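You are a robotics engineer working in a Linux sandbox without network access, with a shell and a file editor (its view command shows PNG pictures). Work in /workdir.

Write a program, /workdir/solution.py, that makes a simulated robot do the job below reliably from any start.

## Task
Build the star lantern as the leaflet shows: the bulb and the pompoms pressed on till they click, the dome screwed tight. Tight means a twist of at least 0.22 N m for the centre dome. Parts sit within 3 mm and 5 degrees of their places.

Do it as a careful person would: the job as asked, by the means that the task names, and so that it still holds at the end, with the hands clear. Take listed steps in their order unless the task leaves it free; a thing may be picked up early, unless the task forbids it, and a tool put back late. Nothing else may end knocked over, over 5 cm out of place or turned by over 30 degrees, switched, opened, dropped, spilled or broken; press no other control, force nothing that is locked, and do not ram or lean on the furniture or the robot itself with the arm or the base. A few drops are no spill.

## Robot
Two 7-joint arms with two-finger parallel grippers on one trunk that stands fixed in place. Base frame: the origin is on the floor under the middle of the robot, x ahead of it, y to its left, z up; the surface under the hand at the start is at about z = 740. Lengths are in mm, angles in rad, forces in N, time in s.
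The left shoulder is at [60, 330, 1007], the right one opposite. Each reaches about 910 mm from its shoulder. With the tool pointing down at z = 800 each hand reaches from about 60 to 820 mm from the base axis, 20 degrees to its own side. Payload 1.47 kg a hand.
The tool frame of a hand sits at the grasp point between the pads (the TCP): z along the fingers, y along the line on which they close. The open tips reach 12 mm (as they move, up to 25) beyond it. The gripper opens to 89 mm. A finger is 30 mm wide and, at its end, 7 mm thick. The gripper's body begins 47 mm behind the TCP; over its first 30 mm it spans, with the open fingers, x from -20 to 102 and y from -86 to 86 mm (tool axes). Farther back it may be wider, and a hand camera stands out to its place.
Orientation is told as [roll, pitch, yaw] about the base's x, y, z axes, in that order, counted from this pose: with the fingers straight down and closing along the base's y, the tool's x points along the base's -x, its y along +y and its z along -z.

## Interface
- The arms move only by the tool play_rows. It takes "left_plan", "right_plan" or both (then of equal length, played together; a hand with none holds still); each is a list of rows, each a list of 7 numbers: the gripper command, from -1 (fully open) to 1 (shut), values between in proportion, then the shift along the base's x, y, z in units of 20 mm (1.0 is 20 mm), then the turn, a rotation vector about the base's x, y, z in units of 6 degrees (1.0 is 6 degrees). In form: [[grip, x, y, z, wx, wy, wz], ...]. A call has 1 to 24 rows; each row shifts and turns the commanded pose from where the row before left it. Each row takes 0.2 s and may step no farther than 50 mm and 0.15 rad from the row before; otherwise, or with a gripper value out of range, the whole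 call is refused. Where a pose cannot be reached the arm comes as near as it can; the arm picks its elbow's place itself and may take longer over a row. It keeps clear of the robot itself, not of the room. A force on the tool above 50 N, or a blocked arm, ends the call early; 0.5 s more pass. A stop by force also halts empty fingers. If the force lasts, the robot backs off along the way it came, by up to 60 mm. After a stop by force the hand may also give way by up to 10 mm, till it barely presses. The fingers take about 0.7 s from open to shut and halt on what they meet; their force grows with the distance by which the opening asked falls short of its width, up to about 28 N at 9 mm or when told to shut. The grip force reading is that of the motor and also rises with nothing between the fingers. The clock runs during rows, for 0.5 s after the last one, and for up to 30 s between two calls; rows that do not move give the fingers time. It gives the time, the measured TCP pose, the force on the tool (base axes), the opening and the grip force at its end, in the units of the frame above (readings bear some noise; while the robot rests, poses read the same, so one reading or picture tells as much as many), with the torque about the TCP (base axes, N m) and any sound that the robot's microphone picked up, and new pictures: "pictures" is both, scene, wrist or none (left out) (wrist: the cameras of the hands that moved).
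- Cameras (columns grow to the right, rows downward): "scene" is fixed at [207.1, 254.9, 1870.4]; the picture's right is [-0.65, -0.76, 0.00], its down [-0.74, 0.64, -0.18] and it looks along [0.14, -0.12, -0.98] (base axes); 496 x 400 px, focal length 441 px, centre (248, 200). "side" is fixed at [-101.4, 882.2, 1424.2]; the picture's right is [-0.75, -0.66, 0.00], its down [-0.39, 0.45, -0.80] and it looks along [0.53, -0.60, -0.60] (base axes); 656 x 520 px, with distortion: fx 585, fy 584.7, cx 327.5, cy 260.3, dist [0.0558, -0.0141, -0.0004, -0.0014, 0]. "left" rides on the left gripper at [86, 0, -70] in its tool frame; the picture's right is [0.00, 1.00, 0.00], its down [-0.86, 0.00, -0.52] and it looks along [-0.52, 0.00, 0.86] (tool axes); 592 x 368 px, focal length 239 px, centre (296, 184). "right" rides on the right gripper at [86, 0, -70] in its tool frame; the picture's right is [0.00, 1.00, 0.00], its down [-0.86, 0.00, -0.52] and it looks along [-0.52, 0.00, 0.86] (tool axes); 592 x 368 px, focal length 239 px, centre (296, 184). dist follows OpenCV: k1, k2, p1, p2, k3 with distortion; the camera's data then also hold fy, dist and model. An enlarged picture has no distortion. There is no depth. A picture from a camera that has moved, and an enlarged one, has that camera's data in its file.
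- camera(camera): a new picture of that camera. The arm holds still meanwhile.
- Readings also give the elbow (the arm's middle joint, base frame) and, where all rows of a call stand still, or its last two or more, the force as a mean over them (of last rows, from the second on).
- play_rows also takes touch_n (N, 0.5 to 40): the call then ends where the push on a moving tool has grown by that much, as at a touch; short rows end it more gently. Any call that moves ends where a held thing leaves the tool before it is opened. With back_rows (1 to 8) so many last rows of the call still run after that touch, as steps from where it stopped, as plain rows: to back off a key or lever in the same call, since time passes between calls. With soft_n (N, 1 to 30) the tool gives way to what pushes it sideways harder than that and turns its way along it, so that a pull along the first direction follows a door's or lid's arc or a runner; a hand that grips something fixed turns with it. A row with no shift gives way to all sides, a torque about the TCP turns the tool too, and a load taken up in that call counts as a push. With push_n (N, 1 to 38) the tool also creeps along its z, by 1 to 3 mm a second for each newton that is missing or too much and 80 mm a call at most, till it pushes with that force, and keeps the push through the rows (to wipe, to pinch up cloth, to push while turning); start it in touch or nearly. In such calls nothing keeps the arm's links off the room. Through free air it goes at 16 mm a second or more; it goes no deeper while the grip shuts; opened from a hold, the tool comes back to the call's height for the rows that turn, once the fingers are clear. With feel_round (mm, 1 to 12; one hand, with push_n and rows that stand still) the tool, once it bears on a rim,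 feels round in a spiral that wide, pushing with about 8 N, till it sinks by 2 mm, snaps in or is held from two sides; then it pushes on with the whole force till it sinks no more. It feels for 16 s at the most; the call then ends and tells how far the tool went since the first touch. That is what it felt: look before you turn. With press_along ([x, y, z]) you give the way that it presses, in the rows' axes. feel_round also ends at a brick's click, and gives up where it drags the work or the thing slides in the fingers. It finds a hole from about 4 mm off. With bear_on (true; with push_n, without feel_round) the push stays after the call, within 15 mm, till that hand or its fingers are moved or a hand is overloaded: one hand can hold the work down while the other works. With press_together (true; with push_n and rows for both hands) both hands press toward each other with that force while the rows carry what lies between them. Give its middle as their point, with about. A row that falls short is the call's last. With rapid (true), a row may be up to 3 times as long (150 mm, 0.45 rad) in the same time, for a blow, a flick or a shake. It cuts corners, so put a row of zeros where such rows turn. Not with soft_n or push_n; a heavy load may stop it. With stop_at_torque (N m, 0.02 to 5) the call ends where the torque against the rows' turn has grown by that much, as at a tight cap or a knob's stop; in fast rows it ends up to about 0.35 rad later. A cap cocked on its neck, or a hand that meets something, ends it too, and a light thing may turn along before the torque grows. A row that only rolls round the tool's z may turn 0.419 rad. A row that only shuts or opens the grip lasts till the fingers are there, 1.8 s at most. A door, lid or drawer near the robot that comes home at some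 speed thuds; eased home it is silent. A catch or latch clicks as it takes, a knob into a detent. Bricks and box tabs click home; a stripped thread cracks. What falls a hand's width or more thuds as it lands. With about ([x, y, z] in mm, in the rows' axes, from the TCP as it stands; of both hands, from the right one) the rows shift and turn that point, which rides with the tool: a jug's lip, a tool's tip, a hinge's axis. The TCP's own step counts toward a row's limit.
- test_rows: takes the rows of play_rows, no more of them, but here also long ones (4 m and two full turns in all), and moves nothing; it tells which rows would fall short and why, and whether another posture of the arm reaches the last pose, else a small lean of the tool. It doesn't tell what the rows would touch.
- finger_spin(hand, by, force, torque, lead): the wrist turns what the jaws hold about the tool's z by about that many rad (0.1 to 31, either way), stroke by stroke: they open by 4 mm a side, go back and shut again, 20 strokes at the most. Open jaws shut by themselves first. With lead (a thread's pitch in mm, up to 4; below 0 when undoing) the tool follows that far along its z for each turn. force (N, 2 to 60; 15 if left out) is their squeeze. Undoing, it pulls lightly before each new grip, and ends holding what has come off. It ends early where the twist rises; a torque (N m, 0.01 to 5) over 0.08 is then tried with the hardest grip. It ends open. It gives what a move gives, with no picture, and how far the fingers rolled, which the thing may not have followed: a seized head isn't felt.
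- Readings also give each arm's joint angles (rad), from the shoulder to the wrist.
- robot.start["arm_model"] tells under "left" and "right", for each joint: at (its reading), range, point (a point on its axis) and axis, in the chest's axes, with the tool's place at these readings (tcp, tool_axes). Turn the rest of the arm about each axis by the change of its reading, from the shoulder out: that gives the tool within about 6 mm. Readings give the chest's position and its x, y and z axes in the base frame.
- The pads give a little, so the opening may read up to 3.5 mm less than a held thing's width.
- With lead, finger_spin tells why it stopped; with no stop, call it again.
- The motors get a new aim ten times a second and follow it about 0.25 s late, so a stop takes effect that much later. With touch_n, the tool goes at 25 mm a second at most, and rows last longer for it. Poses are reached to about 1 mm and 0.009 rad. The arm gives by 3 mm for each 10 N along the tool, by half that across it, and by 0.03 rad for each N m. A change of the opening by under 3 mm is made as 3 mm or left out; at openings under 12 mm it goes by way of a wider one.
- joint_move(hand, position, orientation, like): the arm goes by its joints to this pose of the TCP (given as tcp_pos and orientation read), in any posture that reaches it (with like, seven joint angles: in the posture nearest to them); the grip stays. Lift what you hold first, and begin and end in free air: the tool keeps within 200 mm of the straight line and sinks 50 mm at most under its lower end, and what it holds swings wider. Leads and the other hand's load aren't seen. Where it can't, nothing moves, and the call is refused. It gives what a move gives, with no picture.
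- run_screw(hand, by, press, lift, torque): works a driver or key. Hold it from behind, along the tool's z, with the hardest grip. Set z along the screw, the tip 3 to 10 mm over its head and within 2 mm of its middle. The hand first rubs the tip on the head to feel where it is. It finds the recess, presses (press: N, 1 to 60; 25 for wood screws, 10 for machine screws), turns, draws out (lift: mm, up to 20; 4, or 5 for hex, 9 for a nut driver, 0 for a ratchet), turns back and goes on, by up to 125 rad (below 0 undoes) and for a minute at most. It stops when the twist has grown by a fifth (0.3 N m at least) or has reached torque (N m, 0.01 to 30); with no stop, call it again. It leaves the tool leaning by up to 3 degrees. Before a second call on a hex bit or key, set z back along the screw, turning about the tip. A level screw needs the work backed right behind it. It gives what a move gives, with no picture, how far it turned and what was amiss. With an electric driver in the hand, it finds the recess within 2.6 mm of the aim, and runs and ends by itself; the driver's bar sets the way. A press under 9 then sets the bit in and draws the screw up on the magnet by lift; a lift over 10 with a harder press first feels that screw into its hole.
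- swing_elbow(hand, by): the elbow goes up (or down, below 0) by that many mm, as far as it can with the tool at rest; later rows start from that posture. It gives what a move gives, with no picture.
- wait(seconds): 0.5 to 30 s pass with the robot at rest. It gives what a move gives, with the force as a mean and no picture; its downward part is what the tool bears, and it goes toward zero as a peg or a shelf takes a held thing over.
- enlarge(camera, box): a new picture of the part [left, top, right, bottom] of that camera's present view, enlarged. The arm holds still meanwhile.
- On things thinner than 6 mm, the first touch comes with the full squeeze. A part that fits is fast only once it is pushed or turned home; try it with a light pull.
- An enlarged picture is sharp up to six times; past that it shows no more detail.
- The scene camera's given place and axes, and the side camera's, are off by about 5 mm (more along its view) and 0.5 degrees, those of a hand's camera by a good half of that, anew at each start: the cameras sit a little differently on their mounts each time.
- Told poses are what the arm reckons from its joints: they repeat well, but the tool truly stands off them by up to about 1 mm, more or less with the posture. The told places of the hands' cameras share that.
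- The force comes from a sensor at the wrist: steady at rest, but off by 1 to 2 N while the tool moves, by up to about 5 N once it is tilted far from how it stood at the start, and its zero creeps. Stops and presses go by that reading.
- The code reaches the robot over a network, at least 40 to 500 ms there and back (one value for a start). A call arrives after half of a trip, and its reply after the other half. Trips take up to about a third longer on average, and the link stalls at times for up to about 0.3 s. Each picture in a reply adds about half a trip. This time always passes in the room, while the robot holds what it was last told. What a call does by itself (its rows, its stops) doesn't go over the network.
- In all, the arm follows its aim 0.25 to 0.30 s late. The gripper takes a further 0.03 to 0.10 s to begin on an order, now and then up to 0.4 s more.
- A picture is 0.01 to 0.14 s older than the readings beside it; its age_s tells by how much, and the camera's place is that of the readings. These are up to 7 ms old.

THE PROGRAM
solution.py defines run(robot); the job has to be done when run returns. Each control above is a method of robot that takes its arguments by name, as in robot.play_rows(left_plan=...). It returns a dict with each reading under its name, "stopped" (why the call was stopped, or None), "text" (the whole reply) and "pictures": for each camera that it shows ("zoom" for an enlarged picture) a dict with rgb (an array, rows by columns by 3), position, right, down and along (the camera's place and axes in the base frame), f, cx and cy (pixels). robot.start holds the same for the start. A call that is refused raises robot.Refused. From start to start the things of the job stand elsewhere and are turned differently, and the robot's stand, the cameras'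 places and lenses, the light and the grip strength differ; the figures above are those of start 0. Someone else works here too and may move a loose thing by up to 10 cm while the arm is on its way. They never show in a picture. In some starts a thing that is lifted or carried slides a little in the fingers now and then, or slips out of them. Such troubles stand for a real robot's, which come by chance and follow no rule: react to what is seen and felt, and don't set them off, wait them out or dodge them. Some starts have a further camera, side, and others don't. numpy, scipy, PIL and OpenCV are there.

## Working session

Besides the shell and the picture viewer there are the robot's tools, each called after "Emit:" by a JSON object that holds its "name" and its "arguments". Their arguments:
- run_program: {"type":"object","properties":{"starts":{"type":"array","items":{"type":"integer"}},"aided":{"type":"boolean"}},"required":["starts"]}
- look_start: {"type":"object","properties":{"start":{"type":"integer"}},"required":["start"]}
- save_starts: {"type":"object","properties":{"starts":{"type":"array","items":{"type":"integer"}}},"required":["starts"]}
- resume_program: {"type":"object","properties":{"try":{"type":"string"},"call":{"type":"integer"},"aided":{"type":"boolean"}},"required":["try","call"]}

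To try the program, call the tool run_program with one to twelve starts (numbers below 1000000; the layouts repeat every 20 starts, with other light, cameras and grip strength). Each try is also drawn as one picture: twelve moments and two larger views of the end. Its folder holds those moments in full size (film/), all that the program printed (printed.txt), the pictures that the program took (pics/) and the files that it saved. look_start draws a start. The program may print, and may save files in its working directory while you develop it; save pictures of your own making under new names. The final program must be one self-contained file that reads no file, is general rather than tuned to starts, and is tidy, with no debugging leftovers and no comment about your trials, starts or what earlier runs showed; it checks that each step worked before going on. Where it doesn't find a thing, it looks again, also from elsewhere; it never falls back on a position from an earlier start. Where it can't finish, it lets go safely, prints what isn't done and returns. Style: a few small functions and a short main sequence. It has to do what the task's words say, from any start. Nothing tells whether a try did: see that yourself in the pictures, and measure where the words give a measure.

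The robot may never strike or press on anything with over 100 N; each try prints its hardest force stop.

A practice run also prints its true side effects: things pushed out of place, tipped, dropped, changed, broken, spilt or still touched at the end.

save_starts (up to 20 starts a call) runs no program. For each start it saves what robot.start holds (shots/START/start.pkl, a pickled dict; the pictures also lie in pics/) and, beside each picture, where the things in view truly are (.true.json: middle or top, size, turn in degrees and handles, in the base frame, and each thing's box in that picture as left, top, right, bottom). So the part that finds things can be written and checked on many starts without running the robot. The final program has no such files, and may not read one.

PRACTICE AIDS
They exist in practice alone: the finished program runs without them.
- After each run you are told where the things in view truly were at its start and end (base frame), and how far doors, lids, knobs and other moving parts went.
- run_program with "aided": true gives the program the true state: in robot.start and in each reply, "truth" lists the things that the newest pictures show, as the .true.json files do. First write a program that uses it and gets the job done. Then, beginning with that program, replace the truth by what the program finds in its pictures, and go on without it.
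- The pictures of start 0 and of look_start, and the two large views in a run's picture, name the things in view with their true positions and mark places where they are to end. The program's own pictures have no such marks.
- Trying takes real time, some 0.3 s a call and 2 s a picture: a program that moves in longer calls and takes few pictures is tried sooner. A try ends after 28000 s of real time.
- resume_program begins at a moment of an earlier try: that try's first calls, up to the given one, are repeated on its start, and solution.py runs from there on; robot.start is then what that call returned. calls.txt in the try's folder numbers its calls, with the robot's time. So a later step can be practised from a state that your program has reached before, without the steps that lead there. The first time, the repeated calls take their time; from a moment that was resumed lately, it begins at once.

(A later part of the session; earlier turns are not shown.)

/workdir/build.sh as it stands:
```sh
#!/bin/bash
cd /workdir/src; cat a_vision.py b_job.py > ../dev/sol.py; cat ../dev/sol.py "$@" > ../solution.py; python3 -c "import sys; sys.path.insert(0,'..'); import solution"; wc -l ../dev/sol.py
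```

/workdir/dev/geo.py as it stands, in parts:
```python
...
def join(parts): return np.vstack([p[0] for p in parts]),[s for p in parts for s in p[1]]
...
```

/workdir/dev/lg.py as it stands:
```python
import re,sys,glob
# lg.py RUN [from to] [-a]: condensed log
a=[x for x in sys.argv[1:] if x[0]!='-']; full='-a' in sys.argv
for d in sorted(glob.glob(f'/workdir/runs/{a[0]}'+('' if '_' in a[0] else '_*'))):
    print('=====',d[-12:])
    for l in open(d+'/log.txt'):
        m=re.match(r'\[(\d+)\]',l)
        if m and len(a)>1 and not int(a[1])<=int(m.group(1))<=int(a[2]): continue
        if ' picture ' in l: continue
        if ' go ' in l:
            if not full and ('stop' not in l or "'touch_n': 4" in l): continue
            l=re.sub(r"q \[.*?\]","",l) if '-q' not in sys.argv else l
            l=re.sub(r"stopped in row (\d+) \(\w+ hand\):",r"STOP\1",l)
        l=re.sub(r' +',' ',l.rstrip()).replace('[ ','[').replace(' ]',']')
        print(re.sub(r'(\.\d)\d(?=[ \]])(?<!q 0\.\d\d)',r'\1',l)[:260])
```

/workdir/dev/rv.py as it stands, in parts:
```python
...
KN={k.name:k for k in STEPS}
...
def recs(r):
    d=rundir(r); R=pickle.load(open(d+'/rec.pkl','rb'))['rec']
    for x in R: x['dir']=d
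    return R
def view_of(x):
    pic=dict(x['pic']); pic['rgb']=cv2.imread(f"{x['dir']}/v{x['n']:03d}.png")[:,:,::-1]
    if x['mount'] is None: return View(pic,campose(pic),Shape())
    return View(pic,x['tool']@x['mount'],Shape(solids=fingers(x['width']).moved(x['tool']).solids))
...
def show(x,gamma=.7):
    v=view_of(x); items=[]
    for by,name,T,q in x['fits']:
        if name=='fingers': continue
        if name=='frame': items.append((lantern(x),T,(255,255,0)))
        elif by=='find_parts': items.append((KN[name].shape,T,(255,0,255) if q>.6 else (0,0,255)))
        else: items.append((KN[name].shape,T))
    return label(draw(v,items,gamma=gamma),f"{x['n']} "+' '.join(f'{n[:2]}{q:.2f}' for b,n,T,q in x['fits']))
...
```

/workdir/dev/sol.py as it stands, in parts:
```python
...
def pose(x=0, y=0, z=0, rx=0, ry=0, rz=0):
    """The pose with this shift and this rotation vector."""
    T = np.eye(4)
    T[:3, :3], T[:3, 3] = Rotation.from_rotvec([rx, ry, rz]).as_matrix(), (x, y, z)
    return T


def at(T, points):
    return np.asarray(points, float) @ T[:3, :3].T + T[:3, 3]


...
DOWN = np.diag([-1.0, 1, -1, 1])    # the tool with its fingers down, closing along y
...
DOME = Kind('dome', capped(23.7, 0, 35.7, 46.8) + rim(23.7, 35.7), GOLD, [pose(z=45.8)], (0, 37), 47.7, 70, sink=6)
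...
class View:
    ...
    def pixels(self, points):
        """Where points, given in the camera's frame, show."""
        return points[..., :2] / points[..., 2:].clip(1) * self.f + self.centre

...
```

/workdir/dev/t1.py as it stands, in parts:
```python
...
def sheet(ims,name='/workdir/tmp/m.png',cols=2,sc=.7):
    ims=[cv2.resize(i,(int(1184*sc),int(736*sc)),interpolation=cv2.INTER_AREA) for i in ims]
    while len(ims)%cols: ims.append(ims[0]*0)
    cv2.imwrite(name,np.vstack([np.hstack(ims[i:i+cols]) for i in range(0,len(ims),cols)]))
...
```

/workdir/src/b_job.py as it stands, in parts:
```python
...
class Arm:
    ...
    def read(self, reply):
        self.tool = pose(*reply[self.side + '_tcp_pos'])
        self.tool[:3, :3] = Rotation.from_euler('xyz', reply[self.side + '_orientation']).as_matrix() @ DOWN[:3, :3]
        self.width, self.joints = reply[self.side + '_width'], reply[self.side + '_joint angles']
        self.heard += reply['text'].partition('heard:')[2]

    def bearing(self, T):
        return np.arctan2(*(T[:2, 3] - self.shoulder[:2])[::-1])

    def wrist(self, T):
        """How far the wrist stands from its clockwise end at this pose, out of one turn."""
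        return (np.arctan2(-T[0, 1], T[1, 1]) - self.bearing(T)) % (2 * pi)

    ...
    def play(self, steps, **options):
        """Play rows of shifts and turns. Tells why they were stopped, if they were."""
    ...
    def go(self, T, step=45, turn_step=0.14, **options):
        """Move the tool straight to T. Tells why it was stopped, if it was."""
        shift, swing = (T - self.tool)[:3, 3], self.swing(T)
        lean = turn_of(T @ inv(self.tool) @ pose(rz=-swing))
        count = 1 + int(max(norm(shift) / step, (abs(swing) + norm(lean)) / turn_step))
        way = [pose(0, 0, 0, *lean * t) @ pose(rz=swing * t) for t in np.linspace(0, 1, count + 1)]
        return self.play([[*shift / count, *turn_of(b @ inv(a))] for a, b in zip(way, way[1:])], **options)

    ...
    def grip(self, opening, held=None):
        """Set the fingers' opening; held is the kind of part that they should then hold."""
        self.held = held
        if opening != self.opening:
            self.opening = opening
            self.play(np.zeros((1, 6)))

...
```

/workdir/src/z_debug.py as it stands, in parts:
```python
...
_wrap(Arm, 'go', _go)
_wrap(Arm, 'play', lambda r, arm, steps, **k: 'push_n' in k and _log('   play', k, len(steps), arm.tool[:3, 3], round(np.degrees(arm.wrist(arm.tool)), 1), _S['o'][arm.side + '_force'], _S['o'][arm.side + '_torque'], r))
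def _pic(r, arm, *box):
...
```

View /workdir/runs/018_start7/film.png

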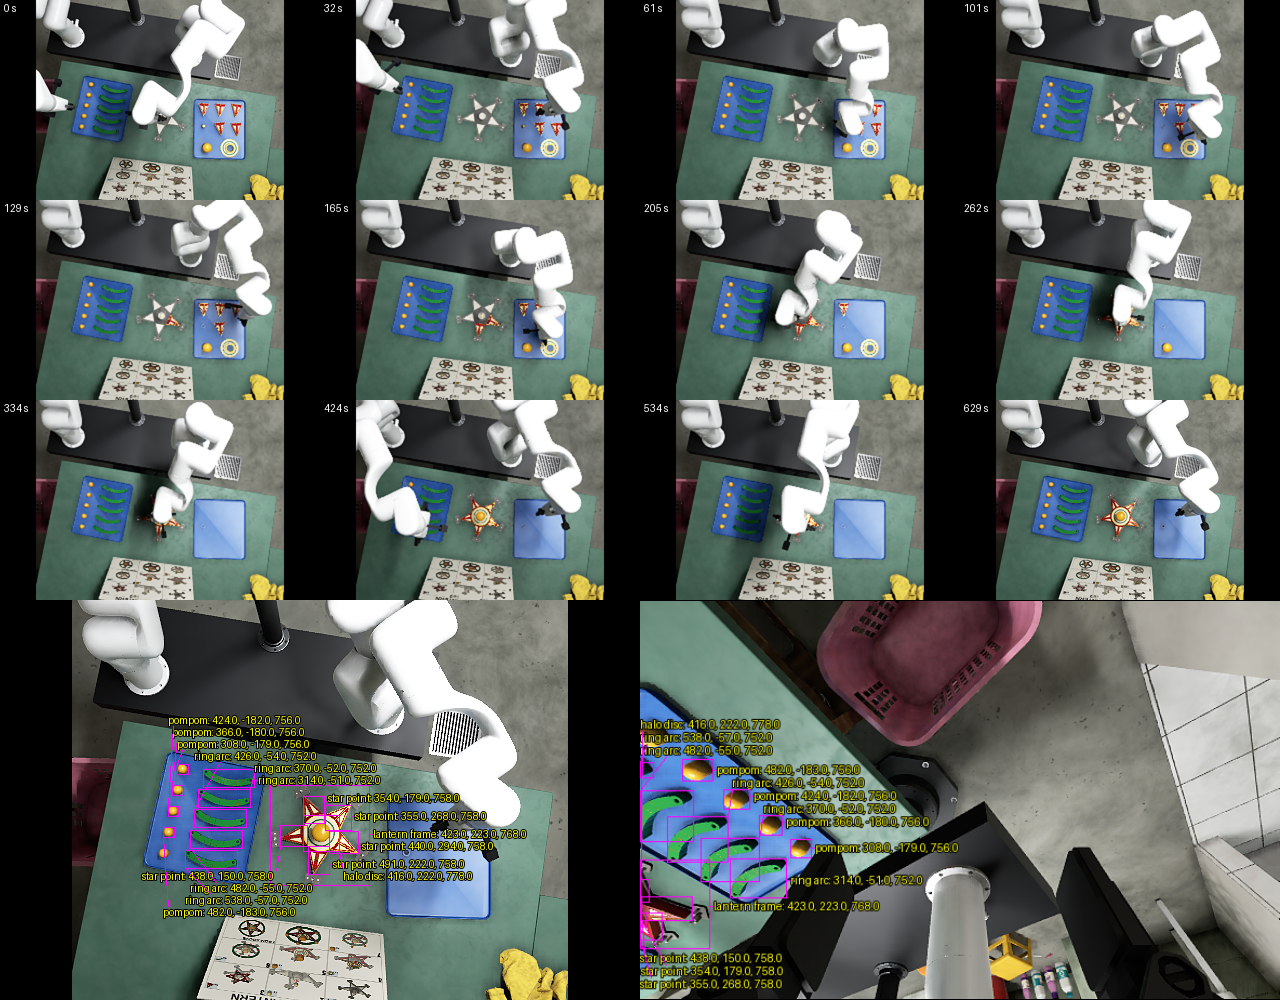

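```bash
cd /workdir && for s in 1 2 3 4 6 9 10 13 15 19; do echo "== $s"; grep -E "stop_at_torque|'push_n': (15|22|30)" runs/018_start$s/log.txt | sed -E "s/stopped in row ([0-9]+) \(left hand\): the torque.*/STOP\1/; s/ +/ /g; s/'stop_at_torque'/T/; s/'push_n'/P/"; done; cd dev; python3 rv.py 018_start5 88 105; grep -n "\[9[01]\]" ../runs/018_start5/log.txt
```

```text
== 1
[164] play {P: 6, T: 0.07} 33 [601.8 154.5 825.9] 65.4 [0.2, -0.1, 3.8] [0.03, 0.15, 0.03] 
[171] play {P: 6, T: 0.07} 33 [601.3 154.3 821. ] 65.1 [-1.3, 0.1, 5.5] [0.07, 0.11, 0.03] 
[177] play {P: 6, T: 0.07} 33 [602.8 154.1 816. ] 137.8 [0.7, 0.3, 0.1] [-0.05, 0.06, 0.0] STOP24
[178] play {P: 15} 6 [603.3 153.7 816. ] 137.8 [0.0, 0.8, 13.0] [0.02, 0.31, 0.0] 
[179] play {P: 15, T: 0.32} 22 [602.9 153.7 815.6] 132.4 [-0.4, 0.7, 0.4] [0.01, 0.09, 0.03] STOP13
== 2
[144] play {P: 6, T: 0.07} 33 [510.9 235.9 826.8] 65.3 [-2.4, 0.5, 8.0] [0.06, 0.11, 0.04] 
[151] play {P: 6, T: 0.07} 33 [511.3 235.4 821.1] 65.5 [-0.8, -1.2, 5.9] [0.07, 0.09, 0.04] 
[157] play {P: 6, T: 0.07} 33 [511.7 235.1 816.5] 137.9 [0.4, -0.1, -0.2] [-0.01, -0.02, 0.0] STOP24
[158] play {P: 15} 6 [513.1 234.4 816.2] 138.0 [1.6, -1.6, 12.8] [-0.02, 0.14, 0.03] 
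[159] play {P: 15, T: 0.32} 22 [512.9 234.7 816.1] 134.6 [-1.0, -0.2, 0.4] [0.09, -0.15, 0.01] STOP9
== 3
[144] play {P: 6, T: 0.07} 33 [476.3 227.2 826.9] 65.3 [-0.1, -0.9, 4.2] [-0.05, 0.07, 0.03] 
[151] play {P: 6, T: 0.07} 33 [476.8 227.1 825.5] 65.5 [-2.0, 0.0, 7.5] [0.01, 0.1, 0.04] 
[158] play {P: 6, T: 0.07} 33 [477.4 227.4 821.6] 133.0 [0.2, -0.4, -0.1] [-0.07, 0.12, -0.03] STOP3
[159] play {P: 15} 6 [479.3 226.9 821.5] 133.0 [-0.8, 0.3, 14.4] [-0.08, 0.22, 0.01] 
[160] play {P: 15, T: 0.32} 22 [479. 227.1 821.3] 131.9 [-0.1, 0.4, 0.1] [0.01, -0.21, 0.07] STOP4
== 4
[149] play {P: 6, T: 0.07} 33 [478.5 187.7 825.6] 65.4 [1.2, 0.3, 3.4] [0.03, 0.11, 0.03] 
[156] play {P: 6, T: 0.07} 33 [477.8 187. 824.2] 65.8 [-1.8, 0.6, 7.4] [0.02, 0.06, -0.01] 
[163] play {P: 6, T: 0.07} 33 [479.1 187. 820. ] 133.3 [-0.8, 0.3, 1.6] [0.0, 0.15, -0.09] STOP2
[164] play {P: 15} 6 [480.5 186.9 820. ] 133.3 [1.4, 0.0, 13.5] [-0.01, 0.23, -0.03] 
[165] play {P: 15, T: 0.32} 22 [480.1 187.2 819.8] 132.9 [-0.9, 0.7, 0.7] [0.01, -0.34, 0.04] STOP4
== 6
[168] play {P: 6, T: 0.07} 33 [467.5 192.8 826.8] 65.4 [-0.7, 1.1, 6.7] [0.02, 0.08, 0.04] 
[175] play {P: 6, T: 0.07} 33 [466.6 192.3 822. ] 65.6 [-2.7, -0.3, 7.4] [0.06, 0.12, 0.03] 
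[181] play {P: 6, T: 0.07} 33 [467.7 192.5 818.3] 137.6 [-0.2, 0.6, 0.2] [0.01, 0.0, 0.01] STOP24
[182] play {P: 15} 6 [469.6 191.5 818. ] 137.8 [2.1, -0.2, 15.3] [-0.03, 0.29, 0.03] 
[183] play {P: 15, T: 0.32} 22 [469.5 191.7 818. ] 134.2 [-0.1, 0.3, 0.4] [-0.26, 0.13, -0.03] STOP9
== 9
[181] play {P: 6, T: 0.07} 33 [458. 233. 826.2] 65.5 [-1.4, 1.0, 5.6] [-0.02, 0.12, 0.03] 
[188] play {P: 6, T: 0.07} 33 [457.1 232.1 820.9] 65.5 [-1.3, -0.9, 4.0] [-0.03, 0.06, 0.03] 
[195] play {P: 6, T: 0.07} 33 [457.2 232. 817.1] 135.7 [-0.7, 1.2, -0.4] [0.18, -0.36, 0.08] STOP2
[196] play {P: 15} 6 [458.9 231.6 817.3] 135.6 [0.0, 0.6, 13.9] [0.03, 0.37, 0.06] 
[197] play {P: 15, T: 0.32} 22 [458.7 231.7 817.3] 133.7 [-0.1, 0.4, -0.4] [0.03, -0.27, 0.01] STOP6
== 10
[144] play {P: 6, T: 0.07} 33 [527.5 150.4 825.9] 65.1 [0.9, -0.6, 5.9] [0.14, 0.12, 0.04] 
[151] play {P: 6, T: 0.07} 33 [526.6 150.8 821.1] 65.4 [-2.4, 0.2, 5.5] [0.08, 0.06, 0.03] 
[158] play {P: 6, T: 0.07} 33 [527.1 150.1 817.2] 131.6 [-0.6, -1.1, 0.5] [0.12, -0.14, -0.01] STOP3
[159] play {P: 15} 6 [528.6 150.3 817.5] 131.7 [-0.5, -0.6, 12.8] [0.07, 0.2, 0.0] 
[160] play {P: 15, T: 0.32} 22 [528.4 150.4 817.4] 129.3 [-0.3, -0.5, 0.9] [-0.06, -0.09, -0.02] STOP7
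== 13
[144] play {P: 6, T: 0.07} 33 [562.1 163.7 824.3] 65.6 [1.5, 0.4, 4.9] [-0.05, 0.13, 0.03] 
[151] play {P: 6, T: 0.07} 33 [560.7 162.4 818.9] 65.3 [0.2, -0.1, 5.4] [0.06, 0.14, 0.02] 
[157] play {P: 6, T: 0.07} 33 [561.7 162.7 815.5] 137.6 [0.5, 0.8, 0.9] [-0.08, 0.04, 0.02] STOP24
[158] play {P: 15} 6 [562.5 162.2 815.5] 137.6 [-0.7, 1.8, 14.4] [-0.08, 0.25, 0.01] 
[159] play {P: 15, T: 0.32} 22 [562.2 162.2 815.5] 134.3 [-0.5, 0.8, 0.8] [0.02, -0.06, 0.0] STOP9
== 15
[160] play {P: 6, T: 0.07} 33 [567.6 136.6 827.2] 65.1 [0.1, 0.3, 4.8] [0.0, 0.16, 0.03] 
[167] play {P: 6, T: 0.07} 33 [567.8 136.1 821.9] 65.5 [-0.9, 0.4, 6.8] [0.03, 0.18, 0.03] 
[173] play {P: 6, T: 0.07} 33 [568.1 135.3 816.5] 137.3 [-0.1, 0.4, 0.5] [0.03, 0.09, -0.08] STOP24
[174] play {P: 15} 6 [569.6 134.7 816.5] 137.3 [0.7, 0.8, 14.0] [0.02, 0.4, -0.03] 
[175] play {P: 15, T: 0.32} 22 [569.4 134.7 816.4] 133.9 [-0.4, 0.3, 0.2] [0.08, -0.13, 0.05] STOP9
== 19
[151] play {P: 6, T: 0.07} 33 [555.7 185.5 826.1] 65.2 [-2.4, 0.1, 6.1] [0.12, 0.11, 0.03] 
[158] play {P: 6, T: 0.07} 33 [556.6 185.3 821.8] 65.6 [-0.7, -1.2, 4.6] [0.08, 0.12, 0.05] 
[165] play {P: 6, T: 0.07} 33 [557.3 184.8 816.6] 134.4 [-1.0, -0.6, 0.3] [0.1, -0.02, 0.01] STOP2
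[166] play {P: 15} 6 [558.9 184.6 816.8] 134.3 [0.1, 0.4, 14.6] [0.01, 0.22, -0.01] 
[167] play {P: 15, T: 0.32} 22 [558.6 184.7 816.7] 133.9 [-0.5, 0.1, 0.5] [-0.01, 0.1, 0.06] STOP3
121:[90]    go l {'touch_n': 6} at [406.5 488.3 773.7] wr 58 err [ 2.01 -0.03  2.2  -0.14 -0.16 -0.35] F [-1.0, -1.4, 5.3] Tz -0.04 w 84.7 q [-0.4  0.1 -0.   2.6  0.   0.5 -2.1] 
122:[91] SETBACK the star point is not in the fingersTraceback (most recent call last):
  File "/workdir/dev/rv.py", line 24, in <module>
    sheet([show(R[n]) for n in ns],cols=2 if len(ns)<7 else 3,sc=.7 if len(ns)<7 else .52)
                ~^^^
KeyError: 105
```

```bash
cd /workdir/dev; ls ../runs/018_start5/v*.png | xargs -n1 basename | tr '\n' ' '; python3 rv.py 018_start5 88 104; sed -n '90,92p' ../runs/018_start5/calls.txt | cut -c1-400; cp ../tmp/m.png ../tmp/m1.png;  python3 rv.py 018_start7 135 136 161 177
```

```text
v005.png v007.png v013.png v015.png v019.png v021.png v027.png v028.png v040.png v043.png v050.png v051.png v056.png v058.png v065.png v066.png v071.png v073.png v080.png v081.png v086.png v088.png v095.png v100.png v104.png v107.png v110.png v113.png v115.png v118.png v121.png v123.png v126.png v129.png v131.png v136.png v140.png v143.png v146.png v149.png v151.png v154.png v157.png v159.png v162.png v165.png v167.png v173.png v177.png v180.png v183.png v186.png v188.png v191.png v194.png v196.png v199.png v202.png v204.png v209.png v213.png v216.png v219.png v222.png v224.png v227.png v230.png v232.png v235.png v238.png 90 182.7 s play_rows
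91 184.2 s play_rows
92 186.2 s play_rowsTraceback (most recent call last):
  File "/workdir/dev/rv.py", line 24, in <module>
    sheet([show(R[n]) for n in ns],cols=2 if len(ns)<7 else 3,sc=.7 if len(ns)<7 else .52)
                ~^^^
KeyError: 161
```

View /workdir/tmp/m1.png

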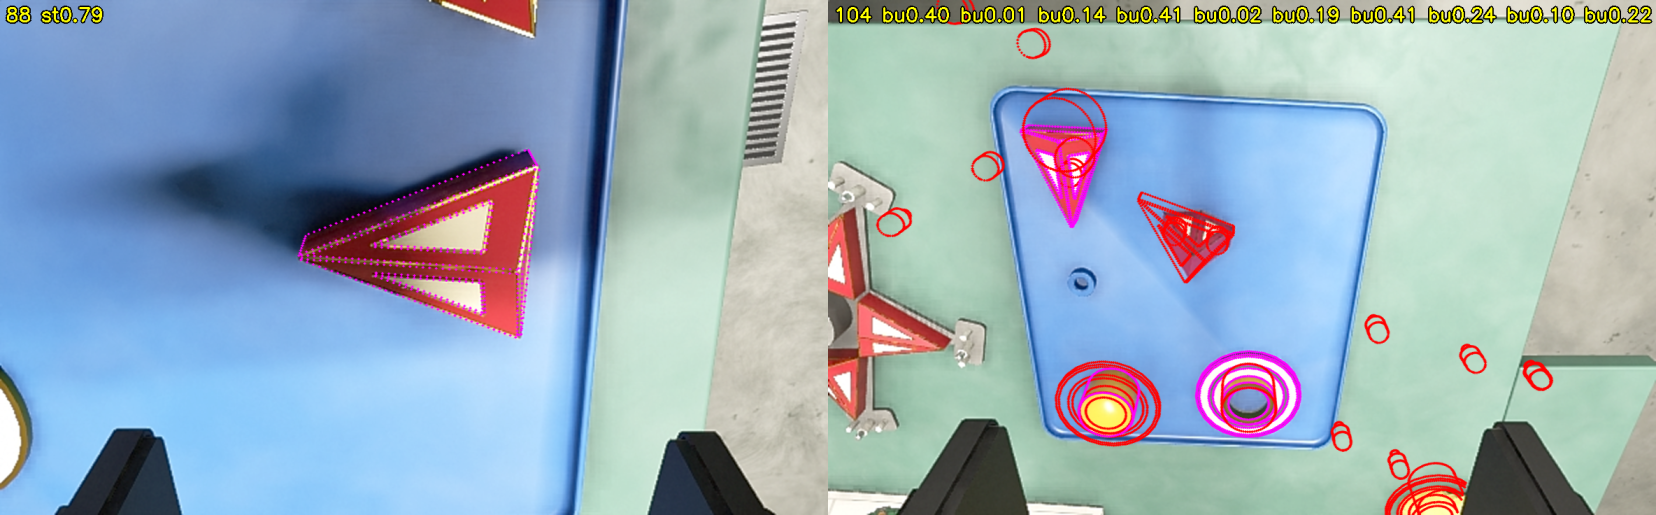

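```bash
cd /workdir/dev; python3 -c "
from rv import *
R={x['n']:x for x in recs('018_start5')}
ims=[]
for n in (104,113,121,129):
    v=view_of(R[n]); p=v.pixels(at(inv(v.camera),[440,493,760])).astype(int); print(p, v.rgb.shape)
    c=v.rgb[max(0,p[1]-70):p[1]+70,max(0,p[0]-70):p[0]+70]; ims.append(cv2.resize(c,(420,420),interpolation=cv2.INTER_CUBIC))
cv2.imwrite('../tmp/m.png',np.hstack(ims)[:,:,::-1])
for n in (88,104):
    print([t for t in R[n]['truth'] if t['name']=='star point' and t['centre'][1]>450])
"
```

```text
[260 165] (368, 592, 3)
[320 165] (368, 592, 3)
[274 213] (368, 592, 3)
[319 204] (368, 592, 3)
[{'name': 'star point', 'centre': [405.0, 488.0, 757.0], 'size': [69.0, 56.0, 26.0], 'yaw': -7.0, 'tilt': 0, 'foot_top_z': [744.0, 770.0]}]
[{'name': 'star point', 'centre': [440.0, 493.0, 778.0], 'size': [69.0, 56.0, 26.0], 'yaw': -13.0, 'tilt': 90, 'foot_top_z': [744.0, 813.0]}]
```

View /workdir/tmp/m.png

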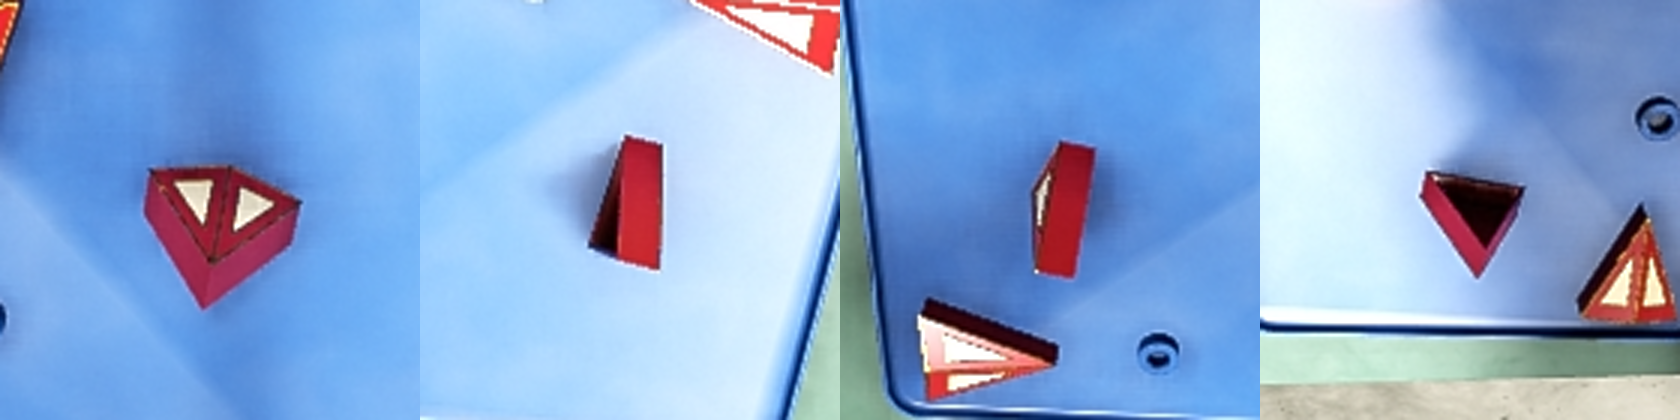

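```bash
cd /workdir; python3 dev/lg.py 018_start6 41 62 -a | grep -v parked | cut -c1-210; python3 dev/lg.py 018_start1 112 134 -a | grep -v parked| cut -c1-210; python3 dev/lg.py 018_start9 35 74  | grep -E "SURVEY|SETB|survey|PLAN"; python3 dev/lg.py 018_start15 0 29  | grep -E "SURVEY|SETB|survey|PLAN"
```

```text
===== s/018_start6
[41] fit track_frame frame [464.3 193.3 0.1] q 0.70
[41] fit track_frame frame [464.4 193.2 0.1] q 0.72
[41] fit check bulb [0.1 -0.0 0.2 0.0 0.0 -0.] q 0.78
[41] PLAN star point left [480.3 601.5 757.5] -> seat [23.3 71.8 18.5] t 96.5
[43] go l at [478.8 603. 870.1] wr 58 err [-1.6 1.4 0.1 -0.4 -0.1 -0.0] F [0.0, -0.1, 0.6] Tz 0.0 w 84.4
[44] fit pick star point [446.1 602.2 744. 0.8] q 0.76 TRUE [-0.2 0.5 0.5]
[45] go l at [480.9 602.8 841.8] wr 58 err [0.2 0.0 -0.1 0.1 -0.0 -0.1] F [-0.1, -0.1, 0.0] Tz 0.0 w 84.4
[46] go l {'touch_n': 6} at [481.7 603.3 780.5] wr 58 err [1.0 0.5 9. 0.1 0.2 -0.1] F [-0.1, 0.4, 1.3] Tz 0.0 w 84.4 STOP15 the force on the tool changed by as much as was asked; the commanded pose now lies on 
[46] SETBACK the fingers met something on their way to the star point
[48] go l at [480.9 602.6 869.3] wr 58 err [0.2 0.1 -0.7 -0. -0. -0.] F [0.1, 0.0, -0.4] Tz 0.0 w 88.4
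[49] go l at [359.1 199.4 1101.6] wr 24 err [-0.9 -0.6 1.6 -0.1 0.1 0.] F [0.0, -0.3, 0.0] Tz 0.0 w 88.4
[50] fit survey frame [463.7 191.9 0.1] q 0.71
[52] go l at [330.2 520.5 1019.9] wr 180 err [0.2 0.5 -0.1 -0.2 -0.1 0.3] F [0.2, -0.1, 0.0] Tz 0.0 w 88.4
[54] go r at [360.1 -129. 1100.1] wr 326 err [0.1 1. 0.1 0.1 0. 0.2] F [-0.1, -0.2, -0.1] Tz -0.0 w 88.8
[57] go r at [330.5 -520.6 1019.2] wr 180 err [0.5 -0.6 -0.8 -0.0 0.0 -0.2] F [0.0, -0.3, -0.2] Tz 0.0 w 88.8
[58] go l at [361. 529.7 1099.7] wr 327 err [1. -0.3 -0.3 -0.2 -0.1 0.1] F [-0.3, 0.0, 0.0] Tz 0.0 w 88.4
[59] SURVEY ha0.80@578,563 do0.79@573,438 st0.71@476,515 st0.71@461,577 st0.71@377,516 st0.70@372,429 st0.68@380,603 po0.93@341,-228 po0.92@574,-213 po0.90@457,-221 po0.90@515,-217 po0.88@399,-224 ri0.78@335,-1
[59] PLAN star point left [460.6 576.5 757.5] -> seat [23.3 71.8 18.5] t 153.2
[60] go l at [330.2 520.5 1018.6] wr 180 err [0.2 0.5 -1.4 -0. 0.2 -0.2] F [0.1, 0.2, 0.1] Tz 0.0 w 88.4
[61] go l at [461.9 576.8 871.3] wr 54 err [1.0 0.2 1.3 -0.4 -0.0 0.0] F [0.1, 0.2, 0.0] Tz 0.0 w 83.6
[62] fit pick star point [426.8 580.8 744. -4.5] q 0.71 TRUE [0.0 0.1 0.5]
===== s/018_start1
[112] fit track_frame frame [603.5 156.0 0.2] q 0.71
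[112] fit track_frame frame [603.8 155.8 0.1] q 0.74
[112] fit check star point [-0.4 0.0 -0.3 -0.0 0.4 0.3] q 0.85
[112] PLAN halo disc left [654.5 569.3 751.1] -> seat [0. 0. 38.8] t 224.7
[113] go l at [655.6 567.7 868.9] wr 278 err [1.0 -1.6 -1.1 0.0 0.1 -0.2] F [0.4, 0.0, -0.3] Tz -0.0 w 71.8
[114] fit pick halo disc [651.1 569.7 744. 0.] q 0.90 TRUE [1.1 0.5 0.1]
[115] go l at [650.8 571.2 830.7] wr 278 err [-0.3 1.4 0.7 0.0 0.1 -0.2] F [0.4, 0.2, 0.0] Tz -0.0 w 71.8
[116] go l {'touch_n': 6} at [650.5 569.5 771.8] wr 278 err [-0.6 -0.2 -1.5 0.1 0.0 0.3] F [0.1, 0.1, -0.2] Tz -0.0 w 71.8
[117] SETBACK the halo disc is not in the fingers
[118] go l at [650.6 569.3 870.4] wr 278 err [0.3 -0.6 0.4 -0. -0. 0.] F [0.6, 0.1, 0.0] Tz -0.0 w 0.0
[120] go l at [361.5 201.2 1098.3] wr 23 err [1.5 1.2 -1.7 0. -0.1 0.1] F [0.6, 0.3, -0.2] Tz 0.0 w 0.0
[122] fit survey frame [606.5 155.2 0.2] q 0.75
[124] go l at [329.5 519.5 1020.1] wr 180 err [-0.5 -0.5 0.1 -0.0 -0.2 -0.0] F [0.3, -0.2, 0.1] Tz -0.0 w 88.9
[126] go r at [361.2 -129.7 1099.4] wr 327 err [1.2 0.3 -0.6 0. -0.1 0.2] F [0.0, -0.1, -0.1] Tz 0.0 w 88.9
[129] go r at [328. -521. 1020.7] wr 180 err [-2. -1. 0.7 0.1 0.0 -0.2] F [-0.2, -0.2, 0.3] Tz 0.0 w 88.9
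[130] go l at [359.5 530.6 1099.1] wr 326 err [-0.5 0.6 -0.9 0.2 -0.1 0.2] F [0.4, 0.2, -0.2] Tz 0.0 w 88.9
[131] SURVEY do0.89@672,445 ha0.86@563,568 po0.91@621,-223 po0.89@679,-223 po0.85@505,-225 po0.85@563,-224 po0.85@447,-226 ri0.65@448,-96 ri0.62@559,-96 ri0.59@615,-95 ri0.59@670,-94 ri0.59@503,-97 ri0.53@442,-
[131] PLAN halo disc left [563.0 567.5 751.1] -> seat [0. 0. 38.8] t 285.8
[132] go l at [329.2 519.8 1020.1] wr 180 err [-0.8 -0.2 0.1 0.1 0.2 -0.4] F [0.8, 0.1, -0.2] Tz -0.0 w 88.9
[133] go l at [562.9 567.8 870.2] wr 185 err [-0.1 0.2 0.2 0.0 -0.1 0.2] F [0.7, 0.0, 0.1] Tz -0.0 w 71.8
[134] fit pick halo disc [559.6 568.7 744. 0.] q 0.84 TRUE [1.3 0.4 0.1]
[39] fit survey frame [457.3 233.9 0.6] q 0.62
[51] fit survey frame [457.9 236.9 0.4] q 0.61
[59] fit survey frame [455.5 234.3 0.9] q 0.60
[67] fit survey frame [455.3 237.6 0.6] q 0.64
[73] SURVEY po0.77@546,-163 po0.76@315,-183 po0.75@372,-178 po0.73@430,-173 po0.72@488,-167 ri0.65@474,-40 ri0.64@530,-35 ri0.64@419,-45 ri0.62@364,-54 ha0.69@537,632 do0.69@534,506 st0.53@336,667 st0.52@335,579 st0.54@436,576 ri0.54@306,-53 st0.64@340,488 st0
[73] PLAN star point left [441.1 663.5 757.5] -> seat [23.3 71.8 18.5] t 254.7
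[7] fit survey frame [560.6 136.3 3.1] q 0.67
[22] fit survey frame [563.8 136.3 3.0] q 0.65
[28] SURVEY do0.82@677,375 ha0.74@697,498 st0.65@505,560 bu0.60@564,375 st0.59@492,475 st0.59@477,390 st0.56@604,548 st0.54@591,462 po0.93@429,-265 po0.92@487,-272 po0.91@545,-280 po0.90@660,-294 po0.87@602,-287 ri0.78@615,-159 ri0.78@671,-166 ri0.75@560,-152 
[28] PLAN bulb left [563.6 375.3 759.9] -> seat [0. 0. 62.9] t 88.3
```

```bash
cd /workdir
cat > src/x_dome.py <<'E'

def run(robot):
    np.set_printoptions(precision=2, suppress=True, linewidth=200)
    arm = Arm(robot, 'left'); arm.opening = 0
    def tw(n, step, **o):
        r = robot.play_rows(left_plan=[[1, 0, 0, 0, 0, 0, -step / radians(6)]] * n, **o); arm.read(r)
        print(o, arm.tool[:3, 3], round(np.degrees(arm.wrist(arm.tool))), r['left_force'], r['left_torque'], r['left_grasp_force'], r['left_width'], (r['stopped'] or '')[:40], arm.heard)
        return r['stopped']
    for i in range(4): tw(4, 0.14, push_n=6, stop_at_torque=0.2)
    for s in range(3):
        height, heading = arm.tool[2, 3], arm.bearing(arm.tool) + radians(330)
        arm.grip(DOME.width + 18); arm.play(np.zeros((3, 6)))
        arm.go(pose(*arm.tool[:2, 3], height, rz=heading) @ DOWN); arm.grip(0)
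        print('regrip')
        for i in range(8):
            if tw(4, 0.14, push_n=6, stop_at_torque=0.1): return
E
./build.sh x_dome.py
```

```text
850 ../dev/sol.py
```

Emit:
{"name": "resume_program", "arguments": {"try": "018_start7", "call": 150, "aided": true}}

```text
start 7: the program ran to its end; ended at 365 s after 16 calls; force stops 0; side effects: parol dome is still touched; picture: runs/019_start7/film.png
truly, at the start (base frame, mm): lantern frame middle [420.0, 231.0, 768.0], turned -91.0 degrees; star point middle [317.0, 617.0, 757.0], turned 0.0 degrees; ring arc middle [314.0, -51.0, 752.0], turned -2.0 degrees; star point middle [330.0, 531.0, 757.0], turned 4.0 degrees; ring arc middle [370.0, -52.0, 752.0], turned -2.0 degrees; star point middle [342.0, 445.0, 757.0], turned 8.0 degrees; ring arc middle [426.0, -54.0, 752.0], turned -2.0 degrees; star point middle [416.0, 634.0, 757.0], turned 12.0 degrees; ring arc middle [482.0, -55.0, 752.0], turned -2.0 degrees; star point middle [428.0, 548.0, 757.0], turned 16.0 degrees; ring arc middle [538.0, -57.0, 752.0], turned -2.0 degrees; halo disc middle [519.0, 614.0, 751.0], turned -82.0 degrees; pompom middle [308.0, -179.0, 756.0], turned -92.0 degrees; pompom middle [366.0, -180.0, 756.0], turned -92.0 degrees; pompom middle [424.0, -182.0, 756.0], turned -92.0 degrees; pompom middle [482.0, -183.0, 756.0], turned -92.0 degrees
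truly, at the end (base frame, mm): lantern frame middle [423.0, 226.0, 768.0], turned -90.0 degrees; star point middle [491.0, 227.0, 758.0], turned 0.0 degrees; ring arc middle [314.0, -51.0, 752.0], turned -2.0 degrees; star point middle [439.0, 154.0, 758.0], turned -72.0 degrees; ring arc middle [370.0, -52.0, 752.0], turned -2.0 degrees; star point middle [355.0, 182.0, 758.0], turned -144.0 degrees; ring arc middle [426.0, -54.0, 752.0], turned -2.0 degrees; star point middle [439.0, 298.0, 758.0], turned 72.0 degrees; ring arc middle [482.0, -55.0, 752.0], turned -2.0 degrees; star point middle [355.0, 271.0, 758.0], turned 144.0 degrees; ring arc middle [538.0, -57.0, 752.0], turned -2.0 degrees; halo disc middle [416.0, 226.0, 778.0], turned -81.0 degrees; pompom middle [308.0, -179.0, 756.0], turned -92.0 degrees; pompom middle [366.0, -180.0, 756.0], turned -92.0 degrees; pompom middle [424.0, -182.0, 756.0], turned -92.0 degrees; pompom middle [482.0, -183.0, 756.0], turned -92.0 degrees
{'push_n': 6, 'stop_at_torque': 0.2} [416.3 226.3 821.3] 181 [-1.4, -1.1, 5.2] [0.03, 0.08, 0.04] 28.0 47.5  
{'push_n': 6, 'stop_at_torque': 0.2} [416.2 226.1 821. ] 149 [-1.6, -0.8, 5.3] [-0.02, 0.07, 0.04] 28.2 47.5  
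{'push_n': 6, 'stop_at_torque': 0.2} [415.9 226.1 820.9] 117 [-2.6, -0.2, 8.1] [0.0, 0.11, 0.04] 27.4 47.5  
{'push_n': 6, 'stop_at_torque': 0.2} [415.9 226.2 820.7] 85 [-1.4, 0.1, 5.5] [0.0, 0.08, 0.04] 27.9 47.5  
regrip
{'push_n': 6, 'stop_at_torque': 0.1} [416.2 227.2 817.7] 298 [0.2, 1.4, 3.4] [-0.04, 0.07, 0.04] 27.9 47.5  
{'push_n': 6, 'stop_at_torque': 0.1} [416.8 227.4 817.5] 266 [-1.1, 1.5, 5.9] [-0.01, 0.07, 0.04] 28.1 47.5  
{'push_n': 6, 'stop_at_torque': 0.1} [417.2 227.  817.2] 234 [-0.7, 1.7, 7.2] [0.0, 0.11, 0.03] 28.1 47.5  
{'push_n': 6, 'stop_at_torque': 0.1} [417.2 226.3 817. ] 202 [0.9, -0.6, 4.3] [0.0, 0.08, 0.04] 27.8 47.5  
{'push_n': 6, 'stop_at_torque': 0.1} [417.1 225.8 816.8] 170 [-0.7, -1.3, 7.2] [-0.05, 0.08, 0.04] 27.9 47.5  
{'push_n': 6, 'stop_at_torque': 0.1} [416.8 226.  816.5] 138 [-0.4, -0.2, 6.8] [-0.01, 0.16, 0.02] 27.4 47.5  
{'push_n': 6, 'stop_at_torque': 0.1} [416.4 225.7 816.3] 116 [-1.0, 0.2, 1.0] [-0.03, 0.13, -0.06] 28.1 47.5 stopped in row 4 (left hand): the torque
```

```bash
cd /workdir/dev; cat t6.py; python3 - <<'E'
from rv import *
for s in (1,2,3,4,5,6,7,9,10,13,15,19):
    R=recs(f'018_start{s}'); ov=[x for x in R if any(f[0]=='find_parts' for f in x['fits'])][:3]
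    tr={}
    for x in ov:
        for t in x['truth']: tr[(t['name'],round(t['centre'][0]/5),round(t['centre'][1]/5))]=t
    best={k:0 for k in tr if k[0]!='lantern frame'}; false={}
    for x in ov:
        for by,name,T,q in x['fits']:
            if by!='find_parts' or name not in KN: continue
            m=at(T,KN[name].middle); hit=[k for k in best if k[0]==name and norm(np.array(tr[k]['centre'][:2])-m[:2])<9]
            if hit: best[hit[0]]=max(best[hit[0]],q)
            else: false.setdefault(name,[]).append(q)
    print(s,' '.join(f"{n[:2]}:{min([v for k,v in best.items() if k[0]==n] or [0]):.2f}/"+','.join(f'{q:.2f}'[1:] for q in sorted(false.get(n,[0]))[::-1][:3]) for n in KN))
E
ls ../runs/018_start9/v0[0-7]*.png | xargs -n1 basename | tr '\n' ' '; python3 rv.py 018_start9 19 48
```

```text
from rv import *
import sol
for r in sys.argv[1:]:
  for x in recs(r):
    if x['by']!='overview': continue
    v=view_of(x); fr=[f[2] for f in x['fits'] if f[1]=='frame']; F=fr[0] if fr else x['frame']
    if F is None: continue
    v.screen+=lantern(x).moved(F); t=time.time(); P=find_parts(v); out=[]
    for p in P:
        c=[norm((np.array(q['centre'])-p.middle)[:2]) for q in x['truth'] if q['name']==p.kind.name]
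        out.append(f"{p.kind.name[:2]}{p.agreement:.2f}"+(f"/{min(c):.0f}" if c and min(c)<15 else f"@{p.middle[0]:.0f},{p.middle[1]:.0f}"))
    print(r[-1],x['n'],x['side'][0],f'{time.time()-t:.1f}s',*out)
1 bu:0.00/.87,.85,.44 st:0.77/.31,.30,.27 ha:0.83/.22,.22,.20 do:0.00/.89,.59,.57 ri:0.61/.55,.42,.40 po:0.85/.90,.60,.45
2 bu:0.00/.76,.69,.46 st:0.53/.19 ha:0.65/.27,.22,.22 do:0.00/.72,.66,.46 ri:0.69/.00 po:0.82/.93,.81,.79
3 bu:0.00/.87,.83,.52 st:0.66/.41,.22 ha:0.84/.31,.25,.25 do:0.00/.87,.86,.67 ri:0.76/.00 po:0.80/.90,.89,.65
4 bu:0.00/.79,.72,.69 st:0.63/.44,.40,.35 ha:0.74/.38,.37,.37 do:0.00/.77,.71,.65 ri:0.78/.40 po:0.90/.93,.78,.77
5 bu:0.00/.84,.83,.44 st:0.73/.20 ha:0.83/.27,.25,.24 do:0.00/.85,.79,.47 ri:0.75/.00 po:0.89/.92,.67,.54
6 bu:0.00/.84,.83,.42 st:0.68/.39,.36,.20 ha:0.81/.37,.31,.29 do:0.00/.81,.79,.63 ri:0.70/.45,.41 po:0.85/.91,.66,.64
7 bu:0.00/.77,.73,.42 st:0.57/.44,.40 ha:0.76/.42,.36,.36 do:0.00/.78,.74,.67 ri:0.61/.00 po:0.69/.87,.74,.66
9 bu:0.00/.71,.67,.52 st:0.54/.44,.34,.21 ha:0.69/.39,.30,.28 do:0.00/.67,.65,.53 ri:0.69/.00 po:0.72/.98,.91,.70
10 bu:0.00/.91,.85,.42 st:0.76/.00 ha:0.84/.33,.28,.26 do:0.00/.89,.87,.49 ri:0.77/.74,.48,.45 po:0.88/.90,.56,.56
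13 bu:0.00/.82,.81,.44 st:0.68/.23 ha:0.75/.29,.24,.21 do:0.00/.82,.63,.51 ri:0.77/.00 po:0.92/.94,.60,.52
15 bu:0.00/.38,.38,.37 st:0.62/.31,.28 ha:0.69/.25,.22,.21 do:0.00/.74,.72,.51 ri:0.75/.59,.43,.38 po:0.91/.94,.44
19 bu:0.00/.81,.80,.40 st:0.68/.26,.20 ha:0.75/.27,.23,.22 do:0.00/.80,.79,.49 ri:0.77/.38 po:0.92/.93,.53,.45
v005.png v007.png v013.png v015.png v019.png v021.png v027.png v028.png v035.png v039.png v044.png v048.png v051.png v054.png v057.png v059.png v062.png v065.png v067.png v070.png v073.png v075.png 
```

```bash
cd /workdir/dev; python3 - <<'E'
from rv import *
ims=[]
for s,ns in ((15,(19,28)),(9,(48,73))):
    R={x['n']:x for x in recs(f'018_start{s}')}
    for n in ns:
        x=R[n]; x['fits']=[f for f in x['fits'] if f[3]>.45]; ims.append(show(x,1))
sheet(ims,cols=2,sc=.7)
E
```

```text
(no output)
```

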